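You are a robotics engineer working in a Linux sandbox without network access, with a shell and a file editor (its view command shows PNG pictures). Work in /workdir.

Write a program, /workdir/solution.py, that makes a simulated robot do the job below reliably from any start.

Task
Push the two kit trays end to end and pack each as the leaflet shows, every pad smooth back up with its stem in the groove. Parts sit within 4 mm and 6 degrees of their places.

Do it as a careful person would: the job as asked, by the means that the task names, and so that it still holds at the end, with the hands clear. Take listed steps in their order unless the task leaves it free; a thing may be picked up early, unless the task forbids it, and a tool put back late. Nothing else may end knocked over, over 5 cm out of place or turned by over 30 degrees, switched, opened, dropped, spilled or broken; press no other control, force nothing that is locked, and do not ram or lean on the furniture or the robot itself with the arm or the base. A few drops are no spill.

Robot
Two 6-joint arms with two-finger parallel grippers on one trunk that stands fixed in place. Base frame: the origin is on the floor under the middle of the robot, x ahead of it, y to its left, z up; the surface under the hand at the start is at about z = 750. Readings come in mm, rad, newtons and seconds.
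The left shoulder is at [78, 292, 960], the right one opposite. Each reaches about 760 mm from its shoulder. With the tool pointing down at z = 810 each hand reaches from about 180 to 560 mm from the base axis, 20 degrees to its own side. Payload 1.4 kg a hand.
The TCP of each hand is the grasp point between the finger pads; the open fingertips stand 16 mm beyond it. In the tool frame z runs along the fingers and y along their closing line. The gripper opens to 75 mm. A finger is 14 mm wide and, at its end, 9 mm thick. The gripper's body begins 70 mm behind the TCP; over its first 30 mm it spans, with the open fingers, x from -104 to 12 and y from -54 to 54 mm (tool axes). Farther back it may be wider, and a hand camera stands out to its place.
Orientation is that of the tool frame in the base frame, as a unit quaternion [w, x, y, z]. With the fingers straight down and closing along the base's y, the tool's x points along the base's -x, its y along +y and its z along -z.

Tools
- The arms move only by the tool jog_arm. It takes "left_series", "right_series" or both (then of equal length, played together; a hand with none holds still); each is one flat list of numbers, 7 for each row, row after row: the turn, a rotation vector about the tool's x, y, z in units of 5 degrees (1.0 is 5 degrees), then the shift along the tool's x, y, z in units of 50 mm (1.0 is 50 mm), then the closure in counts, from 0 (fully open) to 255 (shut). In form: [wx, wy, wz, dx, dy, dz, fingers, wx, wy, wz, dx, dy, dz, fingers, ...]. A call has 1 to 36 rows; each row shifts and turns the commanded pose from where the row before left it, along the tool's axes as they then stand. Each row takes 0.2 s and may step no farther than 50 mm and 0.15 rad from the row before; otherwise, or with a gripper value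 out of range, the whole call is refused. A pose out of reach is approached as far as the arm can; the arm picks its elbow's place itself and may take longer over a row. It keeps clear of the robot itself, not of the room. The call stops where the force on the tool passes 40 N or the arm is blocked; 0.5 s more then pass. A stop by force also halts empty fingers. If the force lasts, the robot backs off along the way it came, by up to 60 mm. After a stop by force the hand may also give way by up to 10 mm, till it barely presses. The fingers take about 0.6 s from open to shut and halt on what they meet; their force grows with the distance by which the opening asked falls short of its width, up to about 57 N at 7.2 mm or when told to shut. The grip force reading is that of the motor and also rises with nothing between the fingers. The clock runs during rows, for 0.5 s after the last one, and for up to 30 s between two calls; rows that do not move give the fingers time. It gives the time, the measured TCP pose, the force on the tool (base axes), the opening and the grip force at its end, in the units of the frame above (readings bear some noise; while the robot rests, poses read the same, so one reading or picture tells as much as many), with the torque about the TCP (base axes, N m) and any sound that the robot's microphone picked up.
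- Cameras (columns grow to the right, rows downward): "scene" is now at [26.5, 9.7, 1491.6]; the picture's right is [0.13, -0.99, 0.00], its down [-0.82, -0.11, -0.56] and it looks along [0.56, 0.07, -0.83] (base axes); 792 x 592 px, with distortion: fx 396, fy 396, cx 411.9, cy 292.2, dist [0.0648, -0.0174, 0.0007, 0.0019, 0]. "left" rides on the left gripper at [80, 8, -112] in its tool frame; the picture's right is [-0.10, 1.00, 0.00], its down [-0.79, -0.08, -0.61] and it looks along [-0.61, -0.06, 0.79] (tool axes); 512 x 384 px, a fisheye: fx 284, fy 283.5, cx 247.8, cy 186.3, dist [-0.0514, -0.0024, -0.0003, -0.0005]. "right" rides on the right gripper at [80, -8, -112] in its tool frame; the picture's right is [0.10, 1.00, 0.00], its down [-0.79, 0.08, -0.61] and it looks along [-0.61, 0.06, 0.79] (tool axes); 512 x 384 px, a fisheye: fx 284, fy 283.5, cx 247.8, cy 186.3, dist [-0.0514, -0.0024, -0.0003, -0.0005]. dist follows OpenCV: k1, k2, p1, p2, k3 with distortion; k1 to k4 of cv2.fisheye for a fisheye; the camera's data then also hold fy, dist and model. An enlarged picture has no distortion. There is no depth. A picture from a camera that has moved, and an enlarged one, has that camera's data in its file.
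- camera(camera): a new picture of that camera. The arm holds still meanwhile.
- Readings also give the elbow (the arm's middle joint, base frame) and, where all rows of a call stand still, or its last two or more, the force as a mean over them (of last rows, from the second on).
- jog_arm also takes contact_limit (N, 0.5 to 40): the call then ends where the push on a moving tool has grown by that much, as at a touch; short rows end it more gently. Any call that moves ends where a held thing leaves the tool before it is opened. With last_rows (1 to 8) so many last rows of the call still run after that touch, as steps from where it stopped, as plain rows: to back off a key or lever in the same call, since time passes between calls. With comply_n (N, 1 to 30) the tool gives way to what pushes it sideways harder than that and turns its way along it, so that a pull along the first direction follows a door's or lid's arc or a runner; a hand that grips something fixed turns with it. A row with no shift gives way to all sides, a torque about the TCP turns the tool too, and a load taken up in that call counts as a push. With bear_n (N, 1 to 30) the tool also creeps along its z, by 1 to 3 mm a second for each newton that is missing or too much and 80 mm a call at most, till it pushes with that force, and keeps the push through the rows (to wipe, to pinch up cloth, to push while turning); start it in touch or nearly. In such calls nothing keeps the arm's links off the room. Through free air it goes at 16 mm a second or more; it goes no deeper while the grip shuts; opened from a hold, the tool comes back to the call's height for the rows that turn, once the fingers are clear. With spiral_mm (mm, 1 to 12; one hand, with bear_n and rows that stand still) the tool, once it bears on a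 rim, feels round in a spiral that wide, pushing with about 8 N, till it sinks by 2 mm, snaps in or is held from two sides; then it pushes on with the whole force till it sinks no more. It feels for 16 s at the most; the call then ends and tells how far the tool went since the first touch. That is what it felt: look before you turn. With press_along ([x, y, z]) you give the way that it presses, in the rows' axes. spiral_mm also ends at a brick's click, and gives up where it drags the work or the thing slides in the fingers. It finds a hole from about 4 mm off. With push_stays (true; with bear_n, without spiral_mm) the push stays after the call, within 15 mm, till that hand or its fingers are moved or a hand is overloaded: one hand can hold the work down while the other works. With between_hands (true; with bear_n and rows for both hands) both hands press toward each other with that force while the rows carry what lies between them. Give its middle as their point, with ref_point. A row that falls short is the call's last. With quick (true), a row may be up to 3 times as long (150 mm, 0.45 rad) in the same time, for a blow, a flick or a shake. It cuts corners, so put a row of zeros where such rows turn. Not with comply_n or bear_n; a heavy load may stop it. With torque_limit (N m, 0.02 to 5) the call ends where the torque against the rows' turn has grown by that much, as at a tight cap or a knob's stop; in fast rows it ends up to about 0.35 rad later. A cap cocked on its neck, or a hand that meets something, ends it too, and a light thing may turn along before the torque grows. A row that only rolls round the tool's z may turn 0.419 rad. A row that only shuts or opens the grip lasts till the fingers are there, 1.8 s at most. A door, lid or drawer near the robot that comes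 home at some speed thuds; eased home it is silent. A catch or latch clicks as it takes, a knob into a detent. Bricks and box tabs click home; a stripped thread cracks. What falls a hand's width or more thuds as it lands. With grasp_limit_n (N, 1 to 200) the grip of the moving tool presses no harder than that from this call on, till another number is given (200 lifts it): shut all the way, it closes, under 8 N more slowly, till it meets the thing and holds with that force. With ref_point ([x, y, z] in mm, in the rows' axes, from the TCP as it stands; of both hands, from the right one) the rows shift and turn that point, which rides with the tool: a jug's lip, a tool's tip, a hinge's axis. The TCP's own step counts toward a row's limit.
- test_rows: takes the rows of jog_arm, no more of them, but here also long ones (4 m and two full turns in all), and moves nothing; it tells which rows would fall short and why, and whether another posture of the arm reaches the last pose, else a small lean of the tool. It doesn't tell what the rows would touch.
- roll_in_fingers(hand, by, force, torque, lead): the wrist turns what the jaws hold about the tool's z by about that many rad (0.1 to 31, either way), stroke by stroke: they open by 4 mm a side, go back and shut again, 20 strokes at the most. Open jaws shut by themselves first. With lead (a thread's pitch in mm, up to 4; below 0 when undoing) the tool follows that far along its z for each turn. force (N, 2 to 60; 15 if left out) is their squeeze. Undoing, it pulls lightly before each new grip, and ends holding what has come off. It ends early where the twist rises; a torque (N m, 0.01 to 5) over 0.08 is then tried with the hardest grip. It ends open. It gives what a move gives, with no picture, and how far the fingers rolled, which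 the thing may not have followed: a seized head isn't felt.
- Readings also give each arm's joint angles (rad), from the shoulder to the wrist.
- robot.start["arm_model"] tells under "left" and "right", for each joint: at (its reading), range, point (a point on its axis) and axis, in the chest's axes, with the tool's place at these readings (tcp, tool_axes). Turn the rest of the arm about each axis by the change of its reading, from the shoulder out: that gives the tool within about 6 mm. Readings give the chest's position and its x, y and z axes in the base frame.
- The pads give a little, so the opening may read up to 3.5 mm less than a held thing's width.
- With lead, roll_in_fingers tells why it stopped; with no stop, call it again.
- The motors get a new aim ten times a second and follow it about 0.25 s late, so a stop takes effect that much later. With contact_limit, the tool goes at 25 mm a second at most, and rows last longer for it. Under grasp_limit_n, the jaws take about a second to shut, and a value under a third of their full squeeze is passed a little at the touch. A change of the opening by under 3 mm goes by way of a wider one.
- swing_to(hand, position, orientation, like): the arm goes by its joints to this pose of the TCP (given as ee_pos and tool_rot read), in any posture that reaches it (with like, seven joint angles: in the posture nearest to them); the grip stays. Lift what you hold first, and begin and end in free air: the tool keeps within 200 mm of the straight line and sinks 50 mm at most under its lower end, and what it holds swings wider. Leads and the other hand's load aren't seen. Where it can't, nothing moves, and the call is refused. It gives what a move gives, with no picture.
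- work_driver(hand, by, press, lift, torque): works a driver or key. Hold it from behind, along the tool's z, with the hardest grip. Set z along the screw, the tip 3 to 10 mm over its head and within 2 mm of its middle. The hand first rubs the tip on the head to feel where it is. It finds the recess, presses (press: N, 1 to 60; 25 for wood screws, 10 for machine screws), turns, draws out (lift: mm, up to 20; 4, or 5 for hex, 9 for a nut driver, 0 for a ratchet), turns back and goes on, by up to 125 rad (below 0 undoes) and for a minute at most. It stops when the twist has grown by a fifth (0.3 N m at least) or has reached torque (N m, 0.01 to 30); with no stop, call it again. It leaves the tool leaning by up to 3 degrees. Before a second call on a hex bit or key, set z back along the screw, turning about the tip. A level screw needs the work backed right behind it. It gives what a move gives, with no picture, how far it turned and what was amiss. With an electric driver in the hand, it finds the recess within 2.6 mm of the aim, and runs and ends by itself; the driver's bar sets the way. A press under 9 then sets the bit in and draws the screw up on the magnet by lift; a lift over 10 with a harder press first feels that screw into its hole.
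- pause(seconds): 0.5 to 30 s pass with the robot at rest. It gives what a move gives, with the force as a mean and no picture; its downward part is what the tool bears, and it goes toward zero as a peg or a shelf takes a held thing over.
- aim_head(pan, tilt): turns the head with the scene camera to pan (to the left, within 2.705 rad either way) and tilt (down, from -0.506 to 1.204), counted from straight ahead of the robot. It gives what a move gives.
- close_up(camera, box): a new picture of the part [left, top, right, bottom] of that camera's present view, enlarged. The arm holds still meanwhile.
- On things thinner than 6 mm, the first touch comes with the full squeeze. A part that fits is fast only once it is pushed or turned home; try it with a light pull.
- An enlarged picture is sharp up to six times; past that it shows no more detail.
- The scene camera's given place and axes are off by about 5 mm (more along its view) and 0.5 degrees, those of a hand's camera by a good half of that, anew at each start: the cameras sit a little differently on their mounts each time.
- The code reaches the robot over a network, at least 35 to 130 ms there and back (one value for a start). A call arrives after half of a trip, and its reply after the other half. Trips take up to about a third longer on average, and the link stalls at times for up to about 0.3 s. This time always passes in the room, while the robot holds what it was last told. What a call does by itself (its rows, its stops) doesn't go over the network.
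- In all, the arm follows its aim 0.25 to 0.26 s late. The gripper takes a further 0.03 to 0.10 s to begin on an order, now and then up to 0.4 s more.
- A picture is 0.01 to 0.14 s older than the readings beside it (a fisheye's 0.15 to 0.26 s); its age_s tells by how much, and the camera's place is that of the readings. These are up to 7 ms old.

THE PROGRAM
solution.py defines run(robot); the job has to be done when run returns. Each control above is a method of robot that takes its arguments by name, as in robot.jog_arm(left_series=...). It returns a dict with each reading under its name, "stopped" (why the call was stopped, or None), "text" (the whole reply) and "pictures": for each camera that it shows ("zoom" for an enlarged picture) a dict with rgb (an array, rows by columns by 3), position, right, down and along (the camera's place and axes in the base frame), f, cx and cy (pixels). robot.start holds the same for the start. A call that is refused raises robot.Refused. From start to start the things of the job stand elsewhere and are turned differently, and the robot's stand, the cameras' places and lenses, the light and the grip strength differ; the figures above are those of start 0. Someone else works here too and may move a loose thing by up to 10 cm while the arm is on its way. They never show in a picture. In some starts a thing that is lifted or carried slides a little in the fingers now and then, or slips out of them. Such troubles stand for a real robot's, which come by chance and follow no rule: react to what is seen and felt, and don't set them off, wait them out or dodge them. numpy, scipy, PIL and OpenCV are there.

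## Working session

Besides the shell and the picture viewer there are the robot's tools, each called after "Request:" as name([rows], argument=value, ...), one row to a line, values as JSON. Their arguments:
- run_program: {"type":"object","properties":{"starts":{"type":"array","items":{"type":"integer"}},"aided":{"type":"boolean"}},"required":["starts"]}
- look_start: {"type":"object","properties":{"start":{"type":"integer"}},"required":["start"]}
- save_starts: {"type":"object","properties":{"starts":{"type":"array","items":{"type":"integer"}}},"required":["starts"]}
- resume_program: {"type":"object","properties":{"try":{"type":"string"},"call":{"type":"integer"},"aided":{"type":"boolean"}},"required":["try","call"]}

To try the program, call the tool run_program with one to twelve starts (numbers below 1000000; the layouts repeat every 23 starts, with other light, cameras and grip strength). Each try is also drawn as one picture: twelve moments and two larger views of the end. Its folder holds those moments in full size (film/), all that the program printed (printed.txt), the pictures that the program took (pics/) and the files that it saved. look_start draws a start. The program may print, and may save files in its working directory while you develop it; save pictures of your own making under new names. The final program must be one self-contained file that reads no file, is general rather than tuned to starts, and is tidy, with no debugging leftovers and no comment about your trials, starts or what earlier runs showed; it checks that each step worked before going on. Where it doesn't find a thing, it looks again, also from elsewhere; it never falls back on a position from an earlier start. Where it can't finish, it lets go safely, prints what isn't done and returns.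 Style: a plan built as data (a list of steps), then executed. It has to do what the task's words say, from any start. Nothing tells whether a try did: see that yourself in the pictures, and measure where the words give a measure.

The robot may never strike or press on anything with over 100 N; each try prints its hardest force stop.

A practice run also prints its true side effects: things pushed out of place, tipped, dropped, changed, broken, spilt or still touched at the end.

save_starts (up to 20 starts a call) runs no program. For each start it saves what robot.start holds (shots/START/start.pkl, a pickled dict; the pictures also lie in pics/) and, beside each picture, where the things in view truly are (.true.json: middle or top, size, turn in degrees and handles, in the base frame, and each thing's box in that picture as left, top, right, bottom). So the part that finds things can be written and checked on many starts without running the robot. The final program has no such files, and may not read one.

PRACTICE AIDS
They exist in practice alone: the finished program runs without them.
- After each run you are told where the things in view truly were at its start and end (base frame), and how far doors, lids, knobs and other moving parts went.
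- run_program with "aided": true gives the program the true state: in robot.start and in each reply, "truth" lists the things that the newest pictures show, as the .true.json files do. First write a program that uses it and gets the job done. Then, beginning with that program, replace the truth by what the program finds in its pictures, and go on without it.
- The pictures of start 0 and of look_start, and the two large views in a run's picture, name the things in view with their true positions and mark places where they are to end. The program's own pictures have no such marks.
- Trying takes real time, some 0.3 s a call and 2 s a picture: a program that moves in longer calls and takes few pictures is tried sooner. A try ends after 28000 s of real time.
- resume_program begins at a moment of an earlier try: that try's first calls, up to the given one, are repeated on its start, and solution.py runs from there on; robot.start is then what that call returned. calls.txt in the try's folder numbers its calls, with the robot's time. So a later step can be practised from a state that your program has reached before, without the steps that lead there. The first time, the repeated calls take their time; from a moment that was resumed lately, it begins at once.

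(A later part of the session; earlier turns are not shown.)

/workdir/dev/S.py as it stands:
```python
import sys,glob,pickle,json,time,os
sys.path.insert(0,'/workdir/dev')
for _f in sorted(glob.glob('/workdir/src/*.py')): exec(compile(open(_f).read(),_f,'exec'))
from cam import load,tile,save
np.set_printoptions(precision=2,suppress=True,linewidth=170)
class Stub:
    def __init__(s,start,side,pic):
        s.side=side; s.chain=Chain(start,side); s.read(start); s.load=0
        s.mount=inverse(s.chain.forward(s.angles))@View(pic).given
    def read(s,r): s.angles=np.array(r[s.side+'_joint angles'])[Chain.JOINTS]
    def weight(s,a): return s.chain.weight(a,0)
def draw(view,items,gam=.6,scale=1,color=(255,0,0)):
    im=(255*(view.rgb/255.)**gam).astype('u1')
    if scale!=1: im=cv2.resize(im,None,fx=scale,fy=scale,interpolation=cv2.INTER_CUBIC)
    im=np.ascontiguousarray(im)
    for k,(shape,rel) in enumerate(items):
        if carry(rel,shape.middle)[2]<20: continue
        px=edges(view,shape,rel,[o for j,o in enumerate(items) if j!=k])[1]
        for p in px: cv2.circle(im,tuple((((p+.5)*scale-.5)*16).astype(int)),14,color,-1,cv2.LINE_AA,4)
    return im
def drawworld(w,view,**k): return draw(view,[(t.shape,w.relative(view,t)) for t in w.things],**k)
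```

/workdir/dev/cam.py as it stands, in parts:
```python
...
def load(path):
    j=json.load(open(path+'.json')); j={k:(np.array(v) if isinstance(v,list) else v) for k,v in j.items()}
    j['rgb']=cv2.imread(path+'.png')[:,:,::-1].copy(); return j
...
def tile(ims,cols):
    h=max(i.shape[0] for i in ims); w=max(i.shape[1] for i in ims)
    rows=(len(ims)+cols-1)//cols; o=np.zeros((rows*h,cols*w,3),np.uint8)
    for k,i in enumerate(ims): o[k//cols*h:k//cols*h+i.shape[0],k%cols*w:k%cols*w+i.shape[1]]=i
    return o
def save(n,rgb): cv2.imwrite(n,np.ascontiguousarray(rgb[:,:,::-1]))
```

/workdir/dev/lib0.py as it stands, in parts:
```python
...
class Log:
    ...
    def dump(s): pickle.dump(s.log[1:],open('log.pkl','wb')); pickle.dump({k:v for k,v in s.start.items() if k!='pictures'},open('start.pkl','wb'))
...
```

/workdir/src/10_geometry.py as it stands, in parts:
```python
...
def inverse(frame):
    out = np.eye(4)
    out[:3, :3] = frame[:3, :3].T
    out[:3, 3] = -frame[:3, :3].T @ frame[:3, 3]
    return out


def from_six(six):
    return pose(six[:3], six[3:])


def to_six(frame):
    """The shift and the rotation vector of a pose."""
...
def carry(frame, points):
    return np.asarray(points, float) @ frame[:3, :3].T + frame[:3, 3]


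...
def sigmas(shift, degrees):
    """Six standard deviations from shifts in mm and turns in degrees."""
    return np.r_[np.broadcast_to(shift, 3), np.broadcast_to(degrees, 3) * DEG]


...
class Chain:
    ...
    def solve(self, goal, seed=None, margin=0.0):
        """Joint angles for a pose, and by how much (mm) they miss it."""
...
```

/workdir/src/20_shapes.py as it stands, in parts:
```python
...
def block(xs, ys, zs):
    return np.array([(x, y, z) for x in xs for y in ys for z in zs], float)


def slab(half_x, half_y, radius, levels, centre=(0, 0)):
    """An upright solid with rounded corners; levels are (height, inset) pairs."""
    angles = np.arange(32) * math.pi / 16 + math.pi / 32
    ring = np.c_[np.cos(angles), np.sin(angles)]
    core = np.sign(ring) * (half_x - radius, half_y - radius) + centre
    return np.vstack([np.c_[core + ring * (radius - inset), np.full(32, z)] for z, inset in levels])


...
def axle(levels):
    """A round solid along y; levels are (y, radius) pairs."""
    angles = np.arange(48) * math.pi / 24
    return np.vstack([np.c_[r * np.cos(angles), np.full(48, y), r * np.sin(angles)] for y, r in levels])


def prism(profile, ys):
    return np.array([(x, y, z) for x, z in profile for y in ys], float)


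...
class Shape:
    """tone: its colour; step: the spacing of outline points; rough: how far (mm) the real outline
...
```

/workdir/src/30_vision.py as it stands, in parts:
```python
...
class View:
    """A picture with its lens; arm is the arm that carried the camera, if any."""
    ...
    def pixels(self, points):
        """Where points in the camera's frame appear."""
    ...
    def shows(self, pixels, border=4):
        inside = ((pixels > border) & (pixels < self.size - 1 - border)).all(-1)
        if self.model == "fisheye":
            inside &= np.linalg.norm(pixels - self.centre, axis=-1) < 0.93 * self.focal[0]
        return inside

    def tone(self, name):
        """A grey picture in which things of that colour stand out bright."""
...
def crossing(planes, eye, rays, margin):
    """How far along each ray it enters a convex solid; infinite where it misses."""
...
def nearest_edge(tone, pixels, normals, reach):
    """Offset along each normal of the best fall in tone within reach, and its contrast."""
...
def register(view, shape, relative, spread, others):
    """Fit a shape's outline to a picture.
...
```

View /workdir/v/a.png

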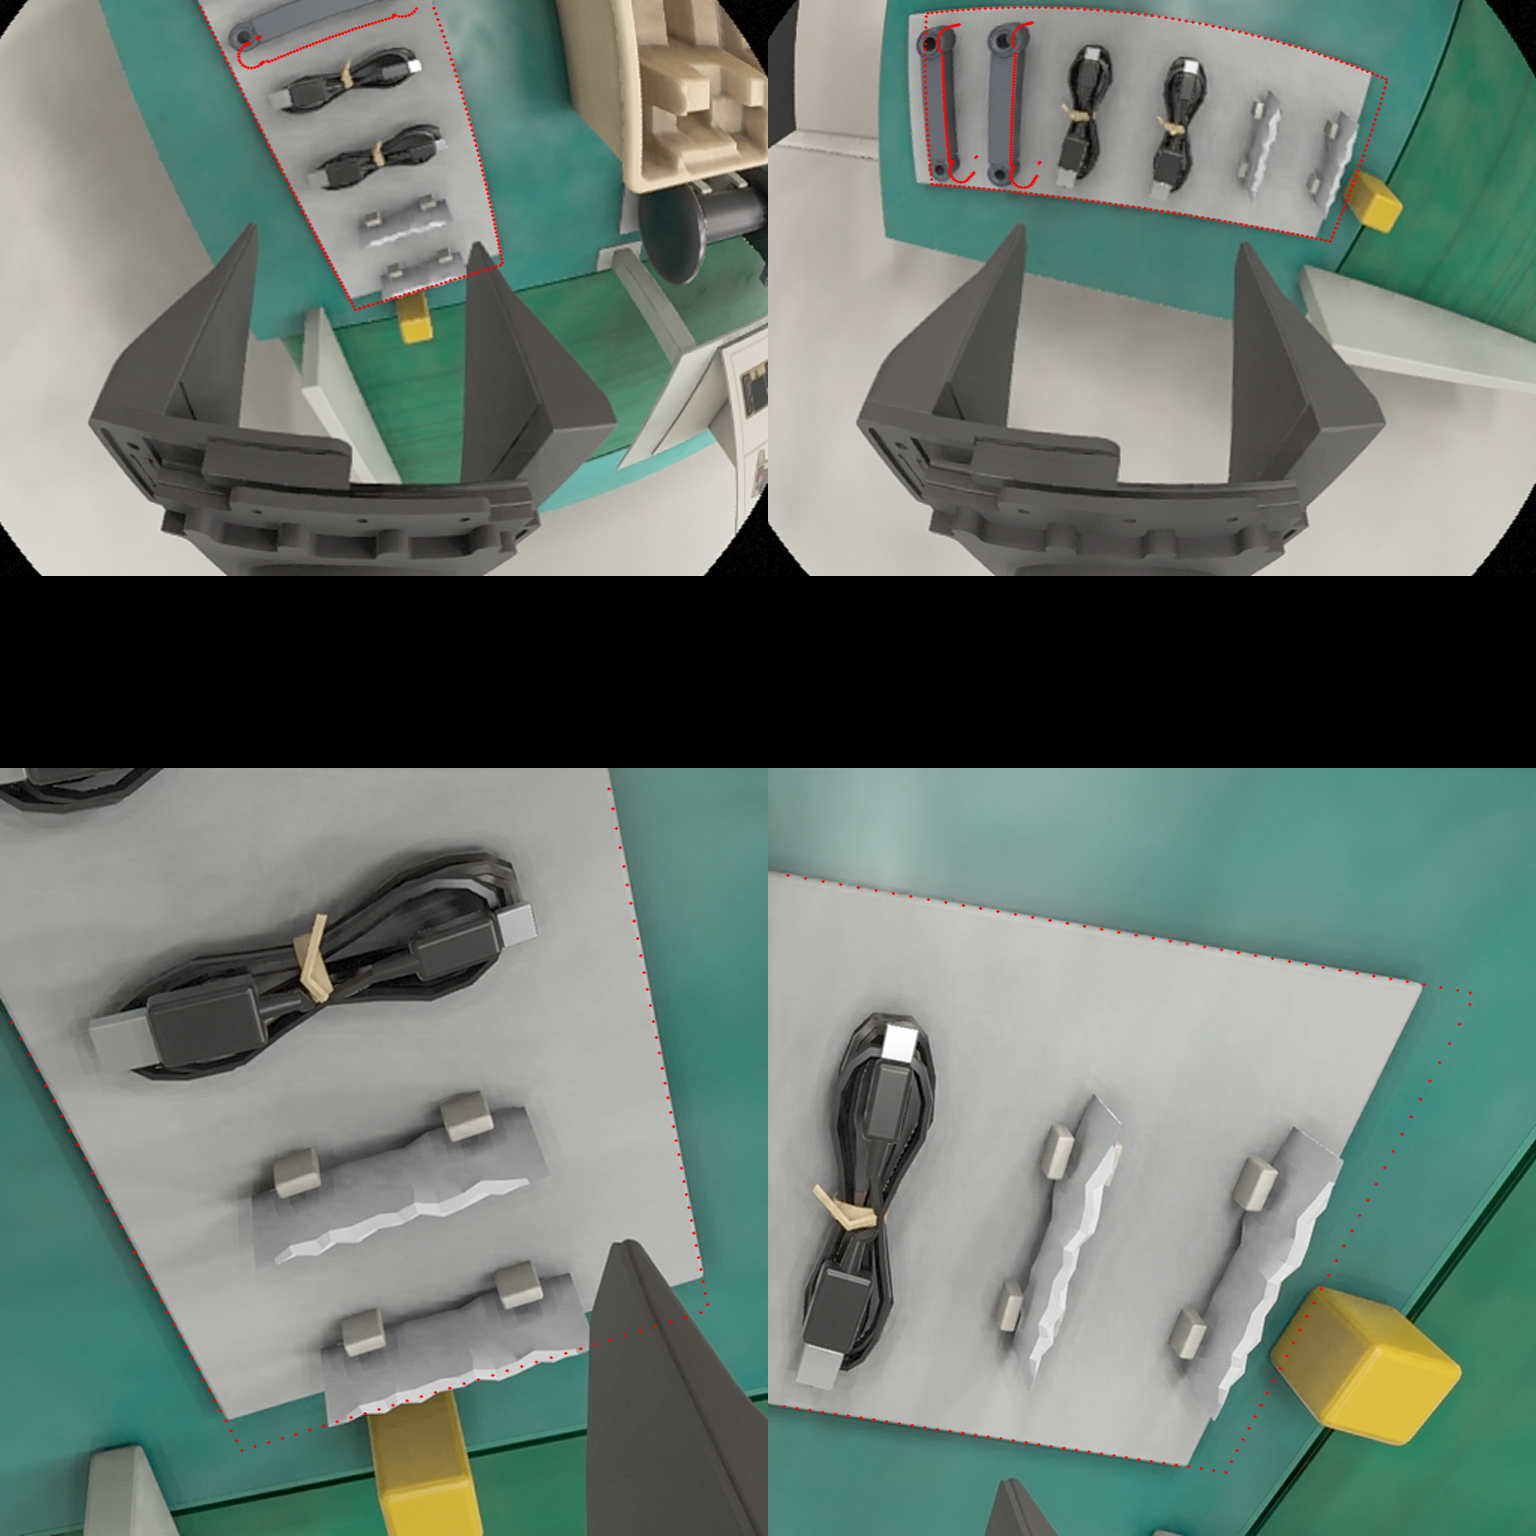

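```bash
cd /workdir/dev && cat > bundle.py <<'E'
from S import *
def outline_idx(shape,relative,step):
    eye=inverse(relative)[:3,3]; out=[]
    for index,solid in enumerate(shape.solids[:shape.drawn]):
        seen=carry(relative,solid); axis=seen.mean(0)/np.linalg.norm(seen.mean(0)); across=np.cross((0,1,0),axis)
        plane=seen@np.array([across,np.cross(axis,across)]).T/np.maximum(seen@axis,1)[:,None]
        ids=cv2.convexHull((plane*1000).astype('f4'),returnPoints=False)[:,0]; corners=solid[ids]
        sides=np.roll(corners,-1,0)-corners; ends=np.r_[0,np.cumsum(np.linalg.norm(sides,axis=1))]
        along=np.arange(step/2,ends[-1],step); side=np.searchsorted(ends,along)-1; fr=(along-ends[side])/np.diff(ends)[side]
        point=corners[side]+sides[side]*fr[:,None]; free=np.ones(len(point),bool)
        for other,planes in enumerate(shape.planes):
            if other!=index: free&=np.isinf(crossing(planes,eye,point-eye,.4))
        base=sum(len(s) for s in shape.solids[:index])
        out.append(np.c_[ids[side]+base,np.roll(ids,-1)[side]+base,fr][free])
    o=np.vstack(out); return o[:,0].astype(int),o[:,1].astype(int),o[:,2:]
def bundle(build,P,obs,tone,reaches=(10,8,6,5,4,3,3,3),prior=3,fixed=(),poseprior=sigmas(8,3),step=1.5,mask=None,ps={}):
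    names=[n for n in P if n not in fixed]; P0=dict(P); P=dict(P); rel0=[o[1].copy() for o in obs]; rel=[r.copy() for r in rel0]
    n=len(names)
    for reach in reaches:
        shape=Shape(build(**P),tone); V=shape.points
        dV=[(np.vstack(build(**{**P,k:P[k]+.01}))-V)/.01 for k in names]
        rows=[];gaps=[];cons=[];stats=[]
        for m,o in enumerate(obs):
            v=o[0]; i,j,fr=outline_idx(shape,rel[m],step); pts=V[i]*(1-fr)+V[j]*fr; seen=carry(rel[m],pts); px=v.pixels(seen)
            ok=v.shows(px)
            for other,place in (o[2] if len(o)>2 else []):
                back=inverse(place)
                for planes in other.blockers: ok&=np.isinf(crossing(planes,back[:3,3],seen@back[:3,:3].T,2))
            if mask: ok&=mask(v,px,pts)
            i,j,fr,pts,seen,px=[a[ok] for a in(i,j,fr,pts,seen,px)]
            slope=np.stack([v.pixels(seen+a*.01)-px for a in rel[m][:3,:3].T],2)/.01
            al=np.einsum('nij,nj->ni',slope,V[j]-V[i]); nor=al[:,::-1]*(1,-1)/(np.linalg.norm(al,axis=1,keepdims=True)+1e-9)
            G=np.einsum('ni,nij->nj',nor,slope); gap,con=nearest_edge(v.tone(tone),px,nor,reach)
            R=np.zeros((len(pts),n+6*len(obs)))
            for k in range(n): R[:,k]=(G*(dV[k][i]*(1-fr)+dV[k][j]*fr)).sum(1)
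            R[:,n+6*m:n+6*m+6]=np.c_[G,np.cross(pts,G)]; rows.append(R);gaps.append(gap);cons.append(con)
            stats.append(f'{np.median(np.abs(gap)):.2f}/{(np.abs(gap)<1).mean():.2f}')
        R=np.vstack(rows);g=np.concatenate(gaps);c=np.concatenate(cons)
        Li=np.r_[[1/ps.get(k,prior)**2 for k in names],np.tile(1/poseprior**2,len(obs))]
        x0=np.r_[[P[k]-P0[k] for k in names],np.concatenate([to_six(inverse(a)@b) for a,b in zip(rel0,rel)])]; x=np.zeros(len(Li))
        for it in range(5):
            e=g-R@x; w=np.clip(c/.08,0,1)**2/(1+(e/max(.5,reach/4))**2)**2*.3/max(.5,reach/4)**2
            H=R.T@(R*w[:,None])+np.diag(Li); x=np.linalg.solve(H,R.T@(w*g)-Li*x0)
        for k,d in zip(names,x): P[k]+=d
        rel=[r@from_six(x[n+6*m:n+6*m+6]) for m,r in enumerate(rel)]
    sd=np.sqrt(np.diag(np.linalg.inv(H)))
    print(*stats); print(', '.join(f'{k}={P[k]:.1f}(±{s:.1f})' for k,s in zip(names,sd)))
    return P,rel,Shape(build(**P),tone)
def show(obs,rel,shape,name='a',cols=3,size=512):
    save(f'/workdir/v/{name}.png',tile([cv2.resize(draw(o[0],[(shape,r)]),(size,size*o[0].size[1]//o[0].size[0]),interpolation=cv2.INTER_AREA) for o,r in zip(obs,rel)],cols))
E
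cat > f_post.py <<'E'
from bundle import *
views,T=pickle.load(open('t1.pkl','rb'))
def build(R,d0,d1,rd,rs,re,hub,b0,b1,tx,tz,ux,uz,ex,ey,ez0,ez1,er,hx,hz):
    return [axle([(-99.5,R-rd),(-99.5+rd*.3,R-rd*.3),(d0,R),(d1-rd,R),(d1-rd*.3,R-rd*.3),(d1,R-rd)]),axle([(-90,rs),(96,rs),(98.5,rs-1),(99.5,rs-re)]),
      np.vstack([axle([(b0,hub),(b1,hub)])+(hx,0,hz),prism([(tx,tz),(ux,uz)],(b0,b1))]),peg((ex,ey),er,ez0,ez1),block((tx-4,ex),(ey-er,ey+er),(ez0,ez1-2))]
P=dict(R=46,d0=-94.5,d1=-86.5,rd=5,rs=19.5,re=3,hub=40,b0=33.5,b1=56.5,tx=38,tz=46,ux=42,uz=30,ex=51.5,ey=45,ez0=38,ez1=50,er=10.5,hx=0,hz=0)
obs=[]
for k,n in((39,'postR'),(43,'postR'),(48,'postR'),(52,'postR'),(62,'postL'),(71,'postL'),(75,'postL'),(80,'postL'),(7,'postR'),(8,'postL')):
    v=View(load(views[k][0])); inv=inverse(views[k][1])
    if k==62: n='postR'
    others=[(POST,inv@T['postL' if n=='postR' else 'postR'])]
    sh=Shape(build(**P),'dark',step=3,rough=.8)
    f=register(v,sh,inv@T[n],np.diag(sigmas(3,1.5)**2),others); print(k,f[3],f[4])
    obs.append((v,f[0],others))
P,rel,sh=bundle(build,P,obs,'dark',fixed=('R',),reaches=(14,14,12,10,8,6,5,4,3,3,3),prior=5)
P,rel,sh=bundle(build,P,[(o[0],r,o[2]) for o,r in zip(obs,rel)],'dark',fixed=('R',),reaches=(8,6,5,4,3,3,3),prior=5)
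pickle.dump((P,[(o[0].rgb.shape,r) for o,r in zip(obs,rel)]),open('post.pkl','wb'))
show(obs[:9],rel,sh)
E
python f_post.py
```

```text
39 0.7868217054263565 774
43 0.7454545454545455 495
48 0.9352941176470588 510
52 0.8787878787878788 693
62 0.7799227799227799 777
71 0.7925925925925926 810
75 0.8034682080924855 519
80 0.7236842105263158 456
7 0.8517241379310345 870
8 0.8650519031141869 867
0.64/0.62 0.41/0.75 0.41/0.69 0.34/0.76 0.50/0.78 0.40/0.78 0.41/0.78 0.64/0.72 0.45/0.69 0.30/0.79
d0=-94.8(±0.2), d1=-86.9(±0.3), rd=7.4(±0.3), rs=19.1(±0.0), re=0.8(±0.1), hub=40.0(±0.1), b0=32.9(±0.1), b1=56.8(±0.1), tx=37.4(±0.5), tz=43.1(±0.4), ux=37.8(±0.4), uz=29.9(±5.0), ex=54.2(±0.4), ey=45.0(±0.1), ez0=34.6(±0.5), ez1=42.6(±0.6), er=10.9(±0.1), hx=-0.3(±0.1), hz=1.2(±0.1)
0.63/0.63 0.43/0.73 0.42/0.68 0.34/0.76 0.46/0.77 0.41/0.77 0.42/0.77 0.65/0.68 0.46/0.69 0.31/0.78
d0=-94.8(±0.2), d1=-86.9(±0.3), rd=7.4(±0.3), rs=19.1(±0.0), re=0.9(±0.1), hub=40.0(±0.1), b0=32.9(±0.1), b1=56.8(±0.1), tx=37.0(±0.5), tz=43.1(±0.4), ux=37.5(±0.5), uz=30.0(±5.0), ex=54.1(±0.4), ey=44.9(±0.1), ez0=34.9(±0.5), ez1=42.9(±0.6), er=10.9(±0.1), hx=-0.3(±0.1), hz=1.1(±0.1)
```

View /workdir/v/a.png

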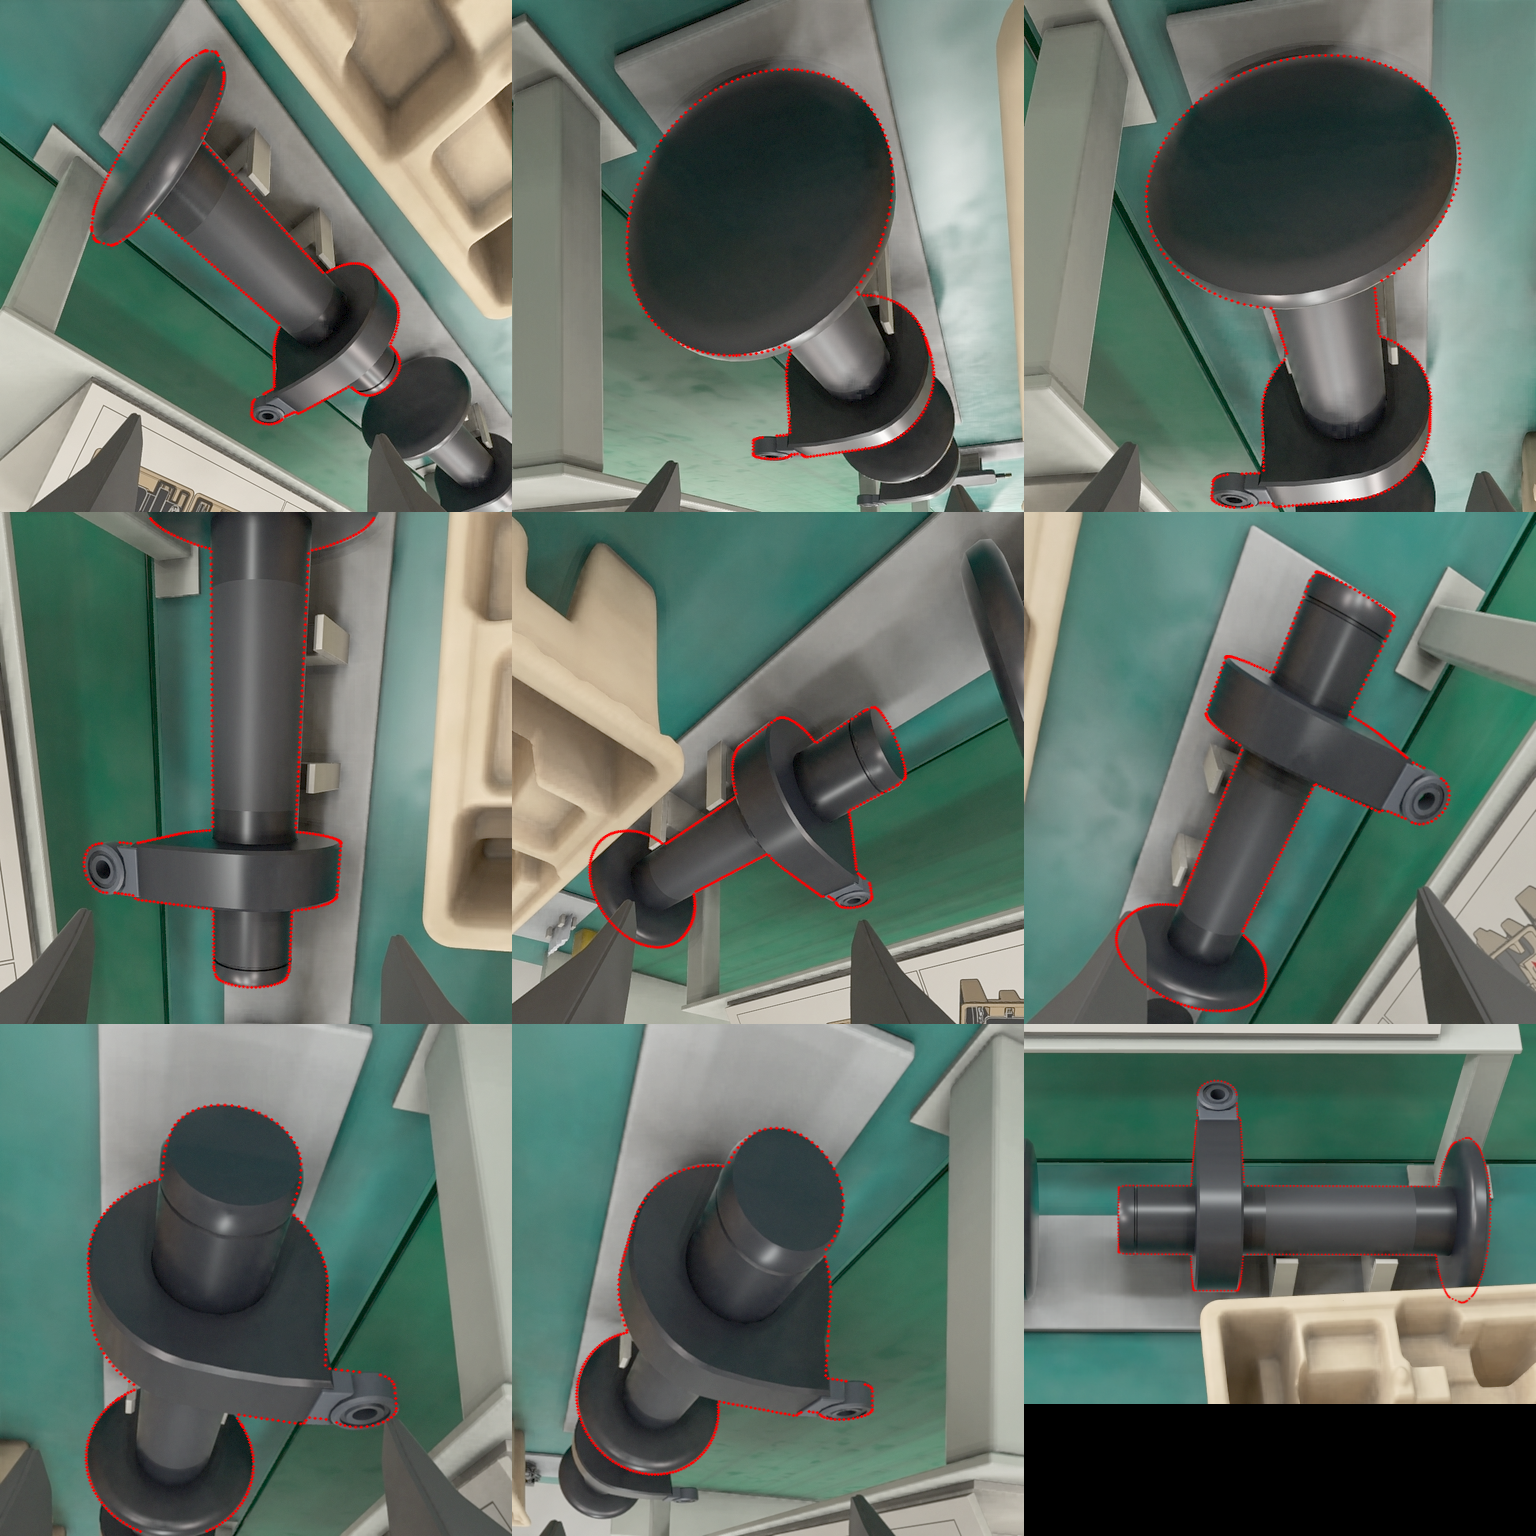

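```bash
cd /workdir/dev && cat > f_link.py <<'E'
from bundle import *
views,T=pickle.load(open('t1.pkl','rb'))
# recalibrate the three board views with both links + board
both=Shape([carry(inverse(T['link0'])@T[n],s) for n in('link0','link1') for s in LINK.solids]+[carry(inverse(T['link0'])@T[n],s) for n in('cab0','cab1') for s in CABLE.solids],'dark',rough=.8)
eyes={}
for k,zs in((13,(14,15,16)),(20,(21,22,23)),(27,(28,29,30))):
    v=View(load(views[k][0])); rel=inverse(views[k][1])@T['link0']
    f=register(v,both,rel,np.diag(sigmas(10,1.5)**2),[]); rel=f[0]
    g=register(v,BOARD,rel@inverse(T['link0'])@T['board'],np.diag(sigmas(2,1)**2),[]); print(k,f[3],g[3])
    for z in zs+(k,): eyes[z]=T['board']@inverse(g[0])
pickle.dump(eyes,open('eyes.pkl','wb'))
def build(w,z0,z1,y1,r1,a0,a1,y2,r2,c0,c1,yb,ch):
    return [np.array([(sx*(w-i),y,z) for sx in(-1,1) for y in(yb,40) for z,i in((z0,ch),(z0+ch,0),(z1-ch,0),(z1,ch))]),peg((0,y1),r1,a0,a1),peg((0,y2),r2,c0,c1)]
P=dict(w=8.5,z0=0,z1=12,y1=44.8,r1=9.7,a0=0,a1=16,y2=-46.5,r2=8,c0=0,c1=13,yb=-39,ch=1)
obs=[]
for k,n in((14,'link1'),(15,'link1'),(21,'link0'),(21,'link1'),(22,'link1'),(28,'link1'),(28,'link0'),(29,'link1'),(3,'link0'),(3,'link1')):
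    v=View(load(views[k][0])); inv=inverse(eyes.get(k,views[k][1]))
    sh=Shape(build(**P),'dark',step=1.5,rough=.5)
    f=register(v,sh,inv@T[n],np.diag(sigmas(1.5,.7)**2),[]); print(k,f[3],f[4],to_six(inverse(inv@T[n])@f[0])/sigmas(1,1))
    obs.append((v,f[0]))
P,rel,sh=bundle(build,P,obs,'dark',fixed=('a0',),reaches=(8,6,5,4,3,3,3),prior=3,poseprior=sigmas(1.5,.7))
show(obs[:9],rel,sh)
E
python f_link.py
```

```text
13 0.7013422818791947 0.8026315789473685
20 0.8673469387755102 0.8862559241706162
27 0.8091106290672451 0.7049180327868853
14 0.5053763440860215 279.0 [-6.2   0.1  -0.2  -0.01 -0.27 -0.08]
15 0.4838709677419355 279.0 [-6.37 -0.2  -0.25 -0.   -0.27 -0.  ]
21 0.6132596685082873 271.5 [-0.4  -0.27  0.33 -0.2  -0.03 -0.29]
21 0.6229508196721312 274.5 [-0.43 -0.42  0.55 -0.12 -0.01 -0.16]
22 0.6502732240437158 274.5 [-0.42 -0.46  0.58 -0.11 -0.02 -0.16]
28 0.6182795698924731 279.0 [-3.68 -1.36  0.88  0.22 -0.12  0.51]
28 0.5878787878787879 247.5 [-1.91 -0.23  0.45  0.21 -0.1   0.66]
29 0.6129032258064516 279.0 [-3.7  -1.37  0.84  0.21 -0.12  0.51]
3 0.6123595505617978 267.0 [-0.68 -0.35  0.11 -0.1  -0.02 -0.04]
3 0.5842696629213483 267.0 [-0.3  -0.91  0.45  0.03 -0.02  0.03]
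0.67/0.59 0.61/0.60 0.09/0.96 0.10/0.97 0.10/0.96 0.29/0.82 0.29/0.90 0.27/0.84 0.14/0.92 0.14/0.96
w=8.0(±0.5), z0=0.1(±0.3), z1=13.7(±0.3), y1=43.8(±0.5), r1=10.9(±0.1), a1=15.8(±0.3), y2=-45.5(±0.5), r2=9.5(±0.1), c0=-0.1(±0.4), c1=13.7(±0.3), yb=-37.9(±0.5), ch=-0.8(±0.6)
```

View /workdir/v/a.png

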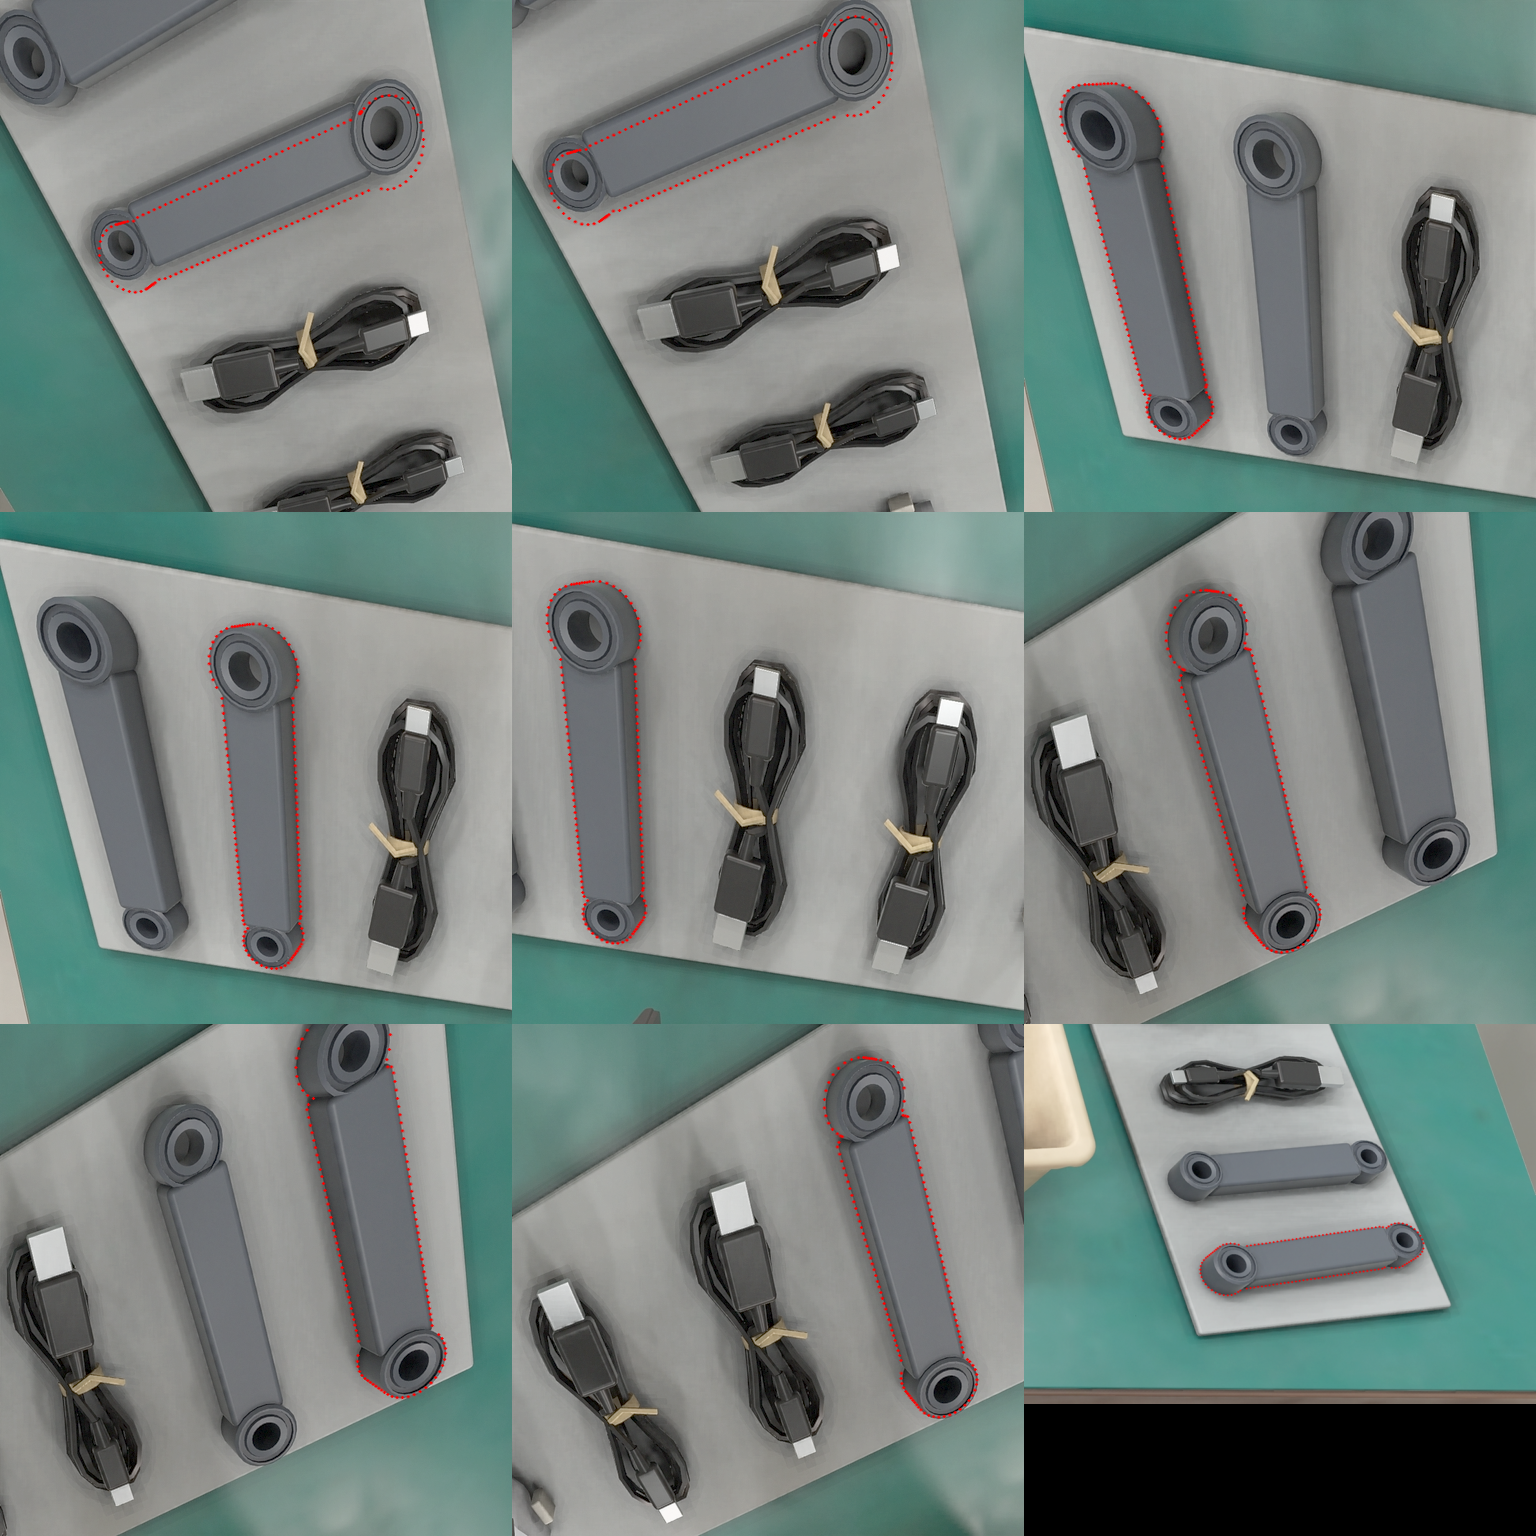

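```bash
cd /workdir/dev && cat > f_link2.py <<'E'
from bundle import *
views,T=pickle.load(open('t1.pkl','rb')); eyes=pickle.load(open('eyes.pkl','rb'))
def build(w,z0,z1,y1,r1,a0,a1,y2,r2,c0,c1,yb):
    return [block((-w,w),(yb,40),(z0,z1)),peg((0,y1),r1,a0,a1),peg((0,y2),r2,c0,c1)]
P=dict(w=8.5,z0=0,z1=13.7,y1=43.8,r1=10.9,a0=0,a1=15.8,y2=-45.5,r2=9.5,c0=0,c1=13.7,yb=-38)
obs=[];K=[]
for k,n in((14,'link1'),(15,'link1'),(21,'link0'),(21,'link1'),(22,'link1'),(28,'link1'),(28,'link0'),(29,'link1'),(3,'link0'),(3,'link1')):
    v=View(load(views[k][0])); inv=inverse(eyes.get(k,views[k][1]))
    sh=Shape(build(**P),'dark',step=1.5,rough=.3)
    f=register(v,sh,inv@T[n],np.diag(sigmas((8,8,4),2)**2),[]); print(k,f[3],f[4],to_six(inverse(inv@T[n])@f[0])/sigmas(1,1))
    obs.append((v,f[0]));K.append((k,n))
P,rel,sh=bundle(build,P,obs,'dark',fixed=('a0',),reaches=(5,4,3,3,3),prior=3,poseprior=sigmas(2,1))
show(obs[:6],rel,sh)
for (k,n),r in zip(K,rel):
    if n=='link1' and k>3:
        for z in {14:(13,14,15,16),21:(20,21,22,23),28:(27,28,29,30)}.get(k,()): eyes[z]=T[n]@inverse(r)
pickle.dump(eyes,open('eyes2.pkl','wb'))
def build(hx,hy,r,b0,b1,h,sx,sw,s0,s1):
    return [slab(hx,hy,r,[(0,b0),(b0,0),(h-b1,0),(h,b1)]),block((sx,-49),(-sw,sw),(s0,s1))]
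P=dict(hx=50,hy=43,r=11,b0=1.5,b1=1.5,h=8,sx=-62,sw=4.5,s0=1,s1=7)
obs=[]
for k,n in((89,'pad0'),(90,'pad0'),(94,'pad0'),(95,'pad0'),(100,'pad0'),(101,'pad0'),(106,'pad0'),(107,'pad0'),(6,'pad0')):
    v=View(load(views[k][0])); inv=inverse(views[k][1]); others=[(PAD,inv@T['pad1'])]
    sh=Shape(build(**P),'dark',step=2,rough=.4)
    f=register(v,sh,inv@T[n],np.diag(sigmas(3,1)**2),others); print(k,f[3],f[4],to_six(inverse(inv@T[n])@f[0])/sigmas(1,1))
    obs.append((v,f[0],others))
P,rel,sh=bundle(build,P,obs,'dark',fixed=('hy',),reaches=(6,5,4,3,3,3),prior=2,poseprior=sigmas(2,1))
show(obs[:9],rel,sh,'b')
pickle.dump({k:r for k,r in zip((89,90,94,95,100,101,106,107,6),rel)},open('padrel.pkl','wb'))
E
python f_link2.py
```

```text
14 0.4891304347826087 276.0 [-13.07  -2.3    0.93   0.05  -0.08  -0.4 ]
15 0.49707602339181284 256.5 [-13.79  -0.38   0.56  -0.06  -0.1   -0.46]
21 0.9725274725274725 273.0 [-0.71 -0.41  0.89 -0.07 -1.19 -0.71]
21 0.994535519125683 274.5 [-0.44 -0.45  2.01  0.65 -1.89 -0.63]
22 0.9672131147540983 274.5 [-0.49 -0.49  1.84  0.64 -1.94 -0.66]
28 0.9351351351351351 277.5 [-2.23 -1.4   2.32  0.21 -1.39  0.65]
28 0.9447852760736196 244.5 [-1.57 -1.47  2.34  0.84 -1.24  0.87]
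29 0.9513513513513514 277.5 [-2.23 -1.45  2.37  0.18 -1.38  0.67]
3 0.9333333333333333 270.0 [-2.43  0.87  1.62  0.26  1.94 -0.23]
3 0.9555555555555556 270.0 [-2.28  0.36  1.67  0.33  1.29 -0.05]
0.62/0.62 0.99/0.52 0.11/0.96 0.13/0.99 0.12/0.96 0.17/0.89 0.20/0.96 0.16/0.89 0.18/0.92 0.11/0.95
w=8.5(±0.1), z0=-0.3(±0.3), z1=14.2(±0.3), y1=44.2(±0.6), r1=10.7(±0.1), a1=16.0(±0.3), y2=-45.3(±0.6), r2=9.3(±0.1), c0=-0.1(±0.4), c1=13.9(±0.3), yb=-37.9(±0.6)
89 0.9740932642487047 386 [-0.3  -0.83  1.57 -0.25 -0.61 -0.16]
90 0.96875 256 [-0.32 -0.36  0.76  0.1  -0.04  0.26]
94 0.7819148936170213 376 [-1.67 -0.15  0.07  0.18  0.03  0.42]
95 1.0 230 [-1.65 -0.11  0.09  0.17  0.    0.45]
100 0.8541666666666666 384 [ 0.02  0.11  0.51  0.44 -0.53  0.48]
101 0.8489583333333334 384 [ 0.16  0.01  0.39  0.46 -0.55  0.5 ]
106 0.8631578947368421 380 [-1.05  1.18  0.95  0.2  -0.17  0.28]
107 0.8920863309352518 278 [-1.24  1.45  1.13  0.26 -0.08  0.31]
6 0.9740932642487047 386 [-1.4  -1.02  0.38 -1.13 -1.09 -0.59]
0.19/0.88 0.16/0.92 0.11/0.98 0.09/0.97 0.26/0.77 0.21/0.79 0.19/0.79 0.15/0.90 0.30/0.91
hx=50.9(±0.1), r=11.5(±0.1), b0=1.7(±0.4), b1=1.5(±0.3), h=7.9(±0.4), sx=-63.0(±0.1), sw=4.2(±0.1), s0=1.0(±0.4), s1=7.4(±0.4)
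```

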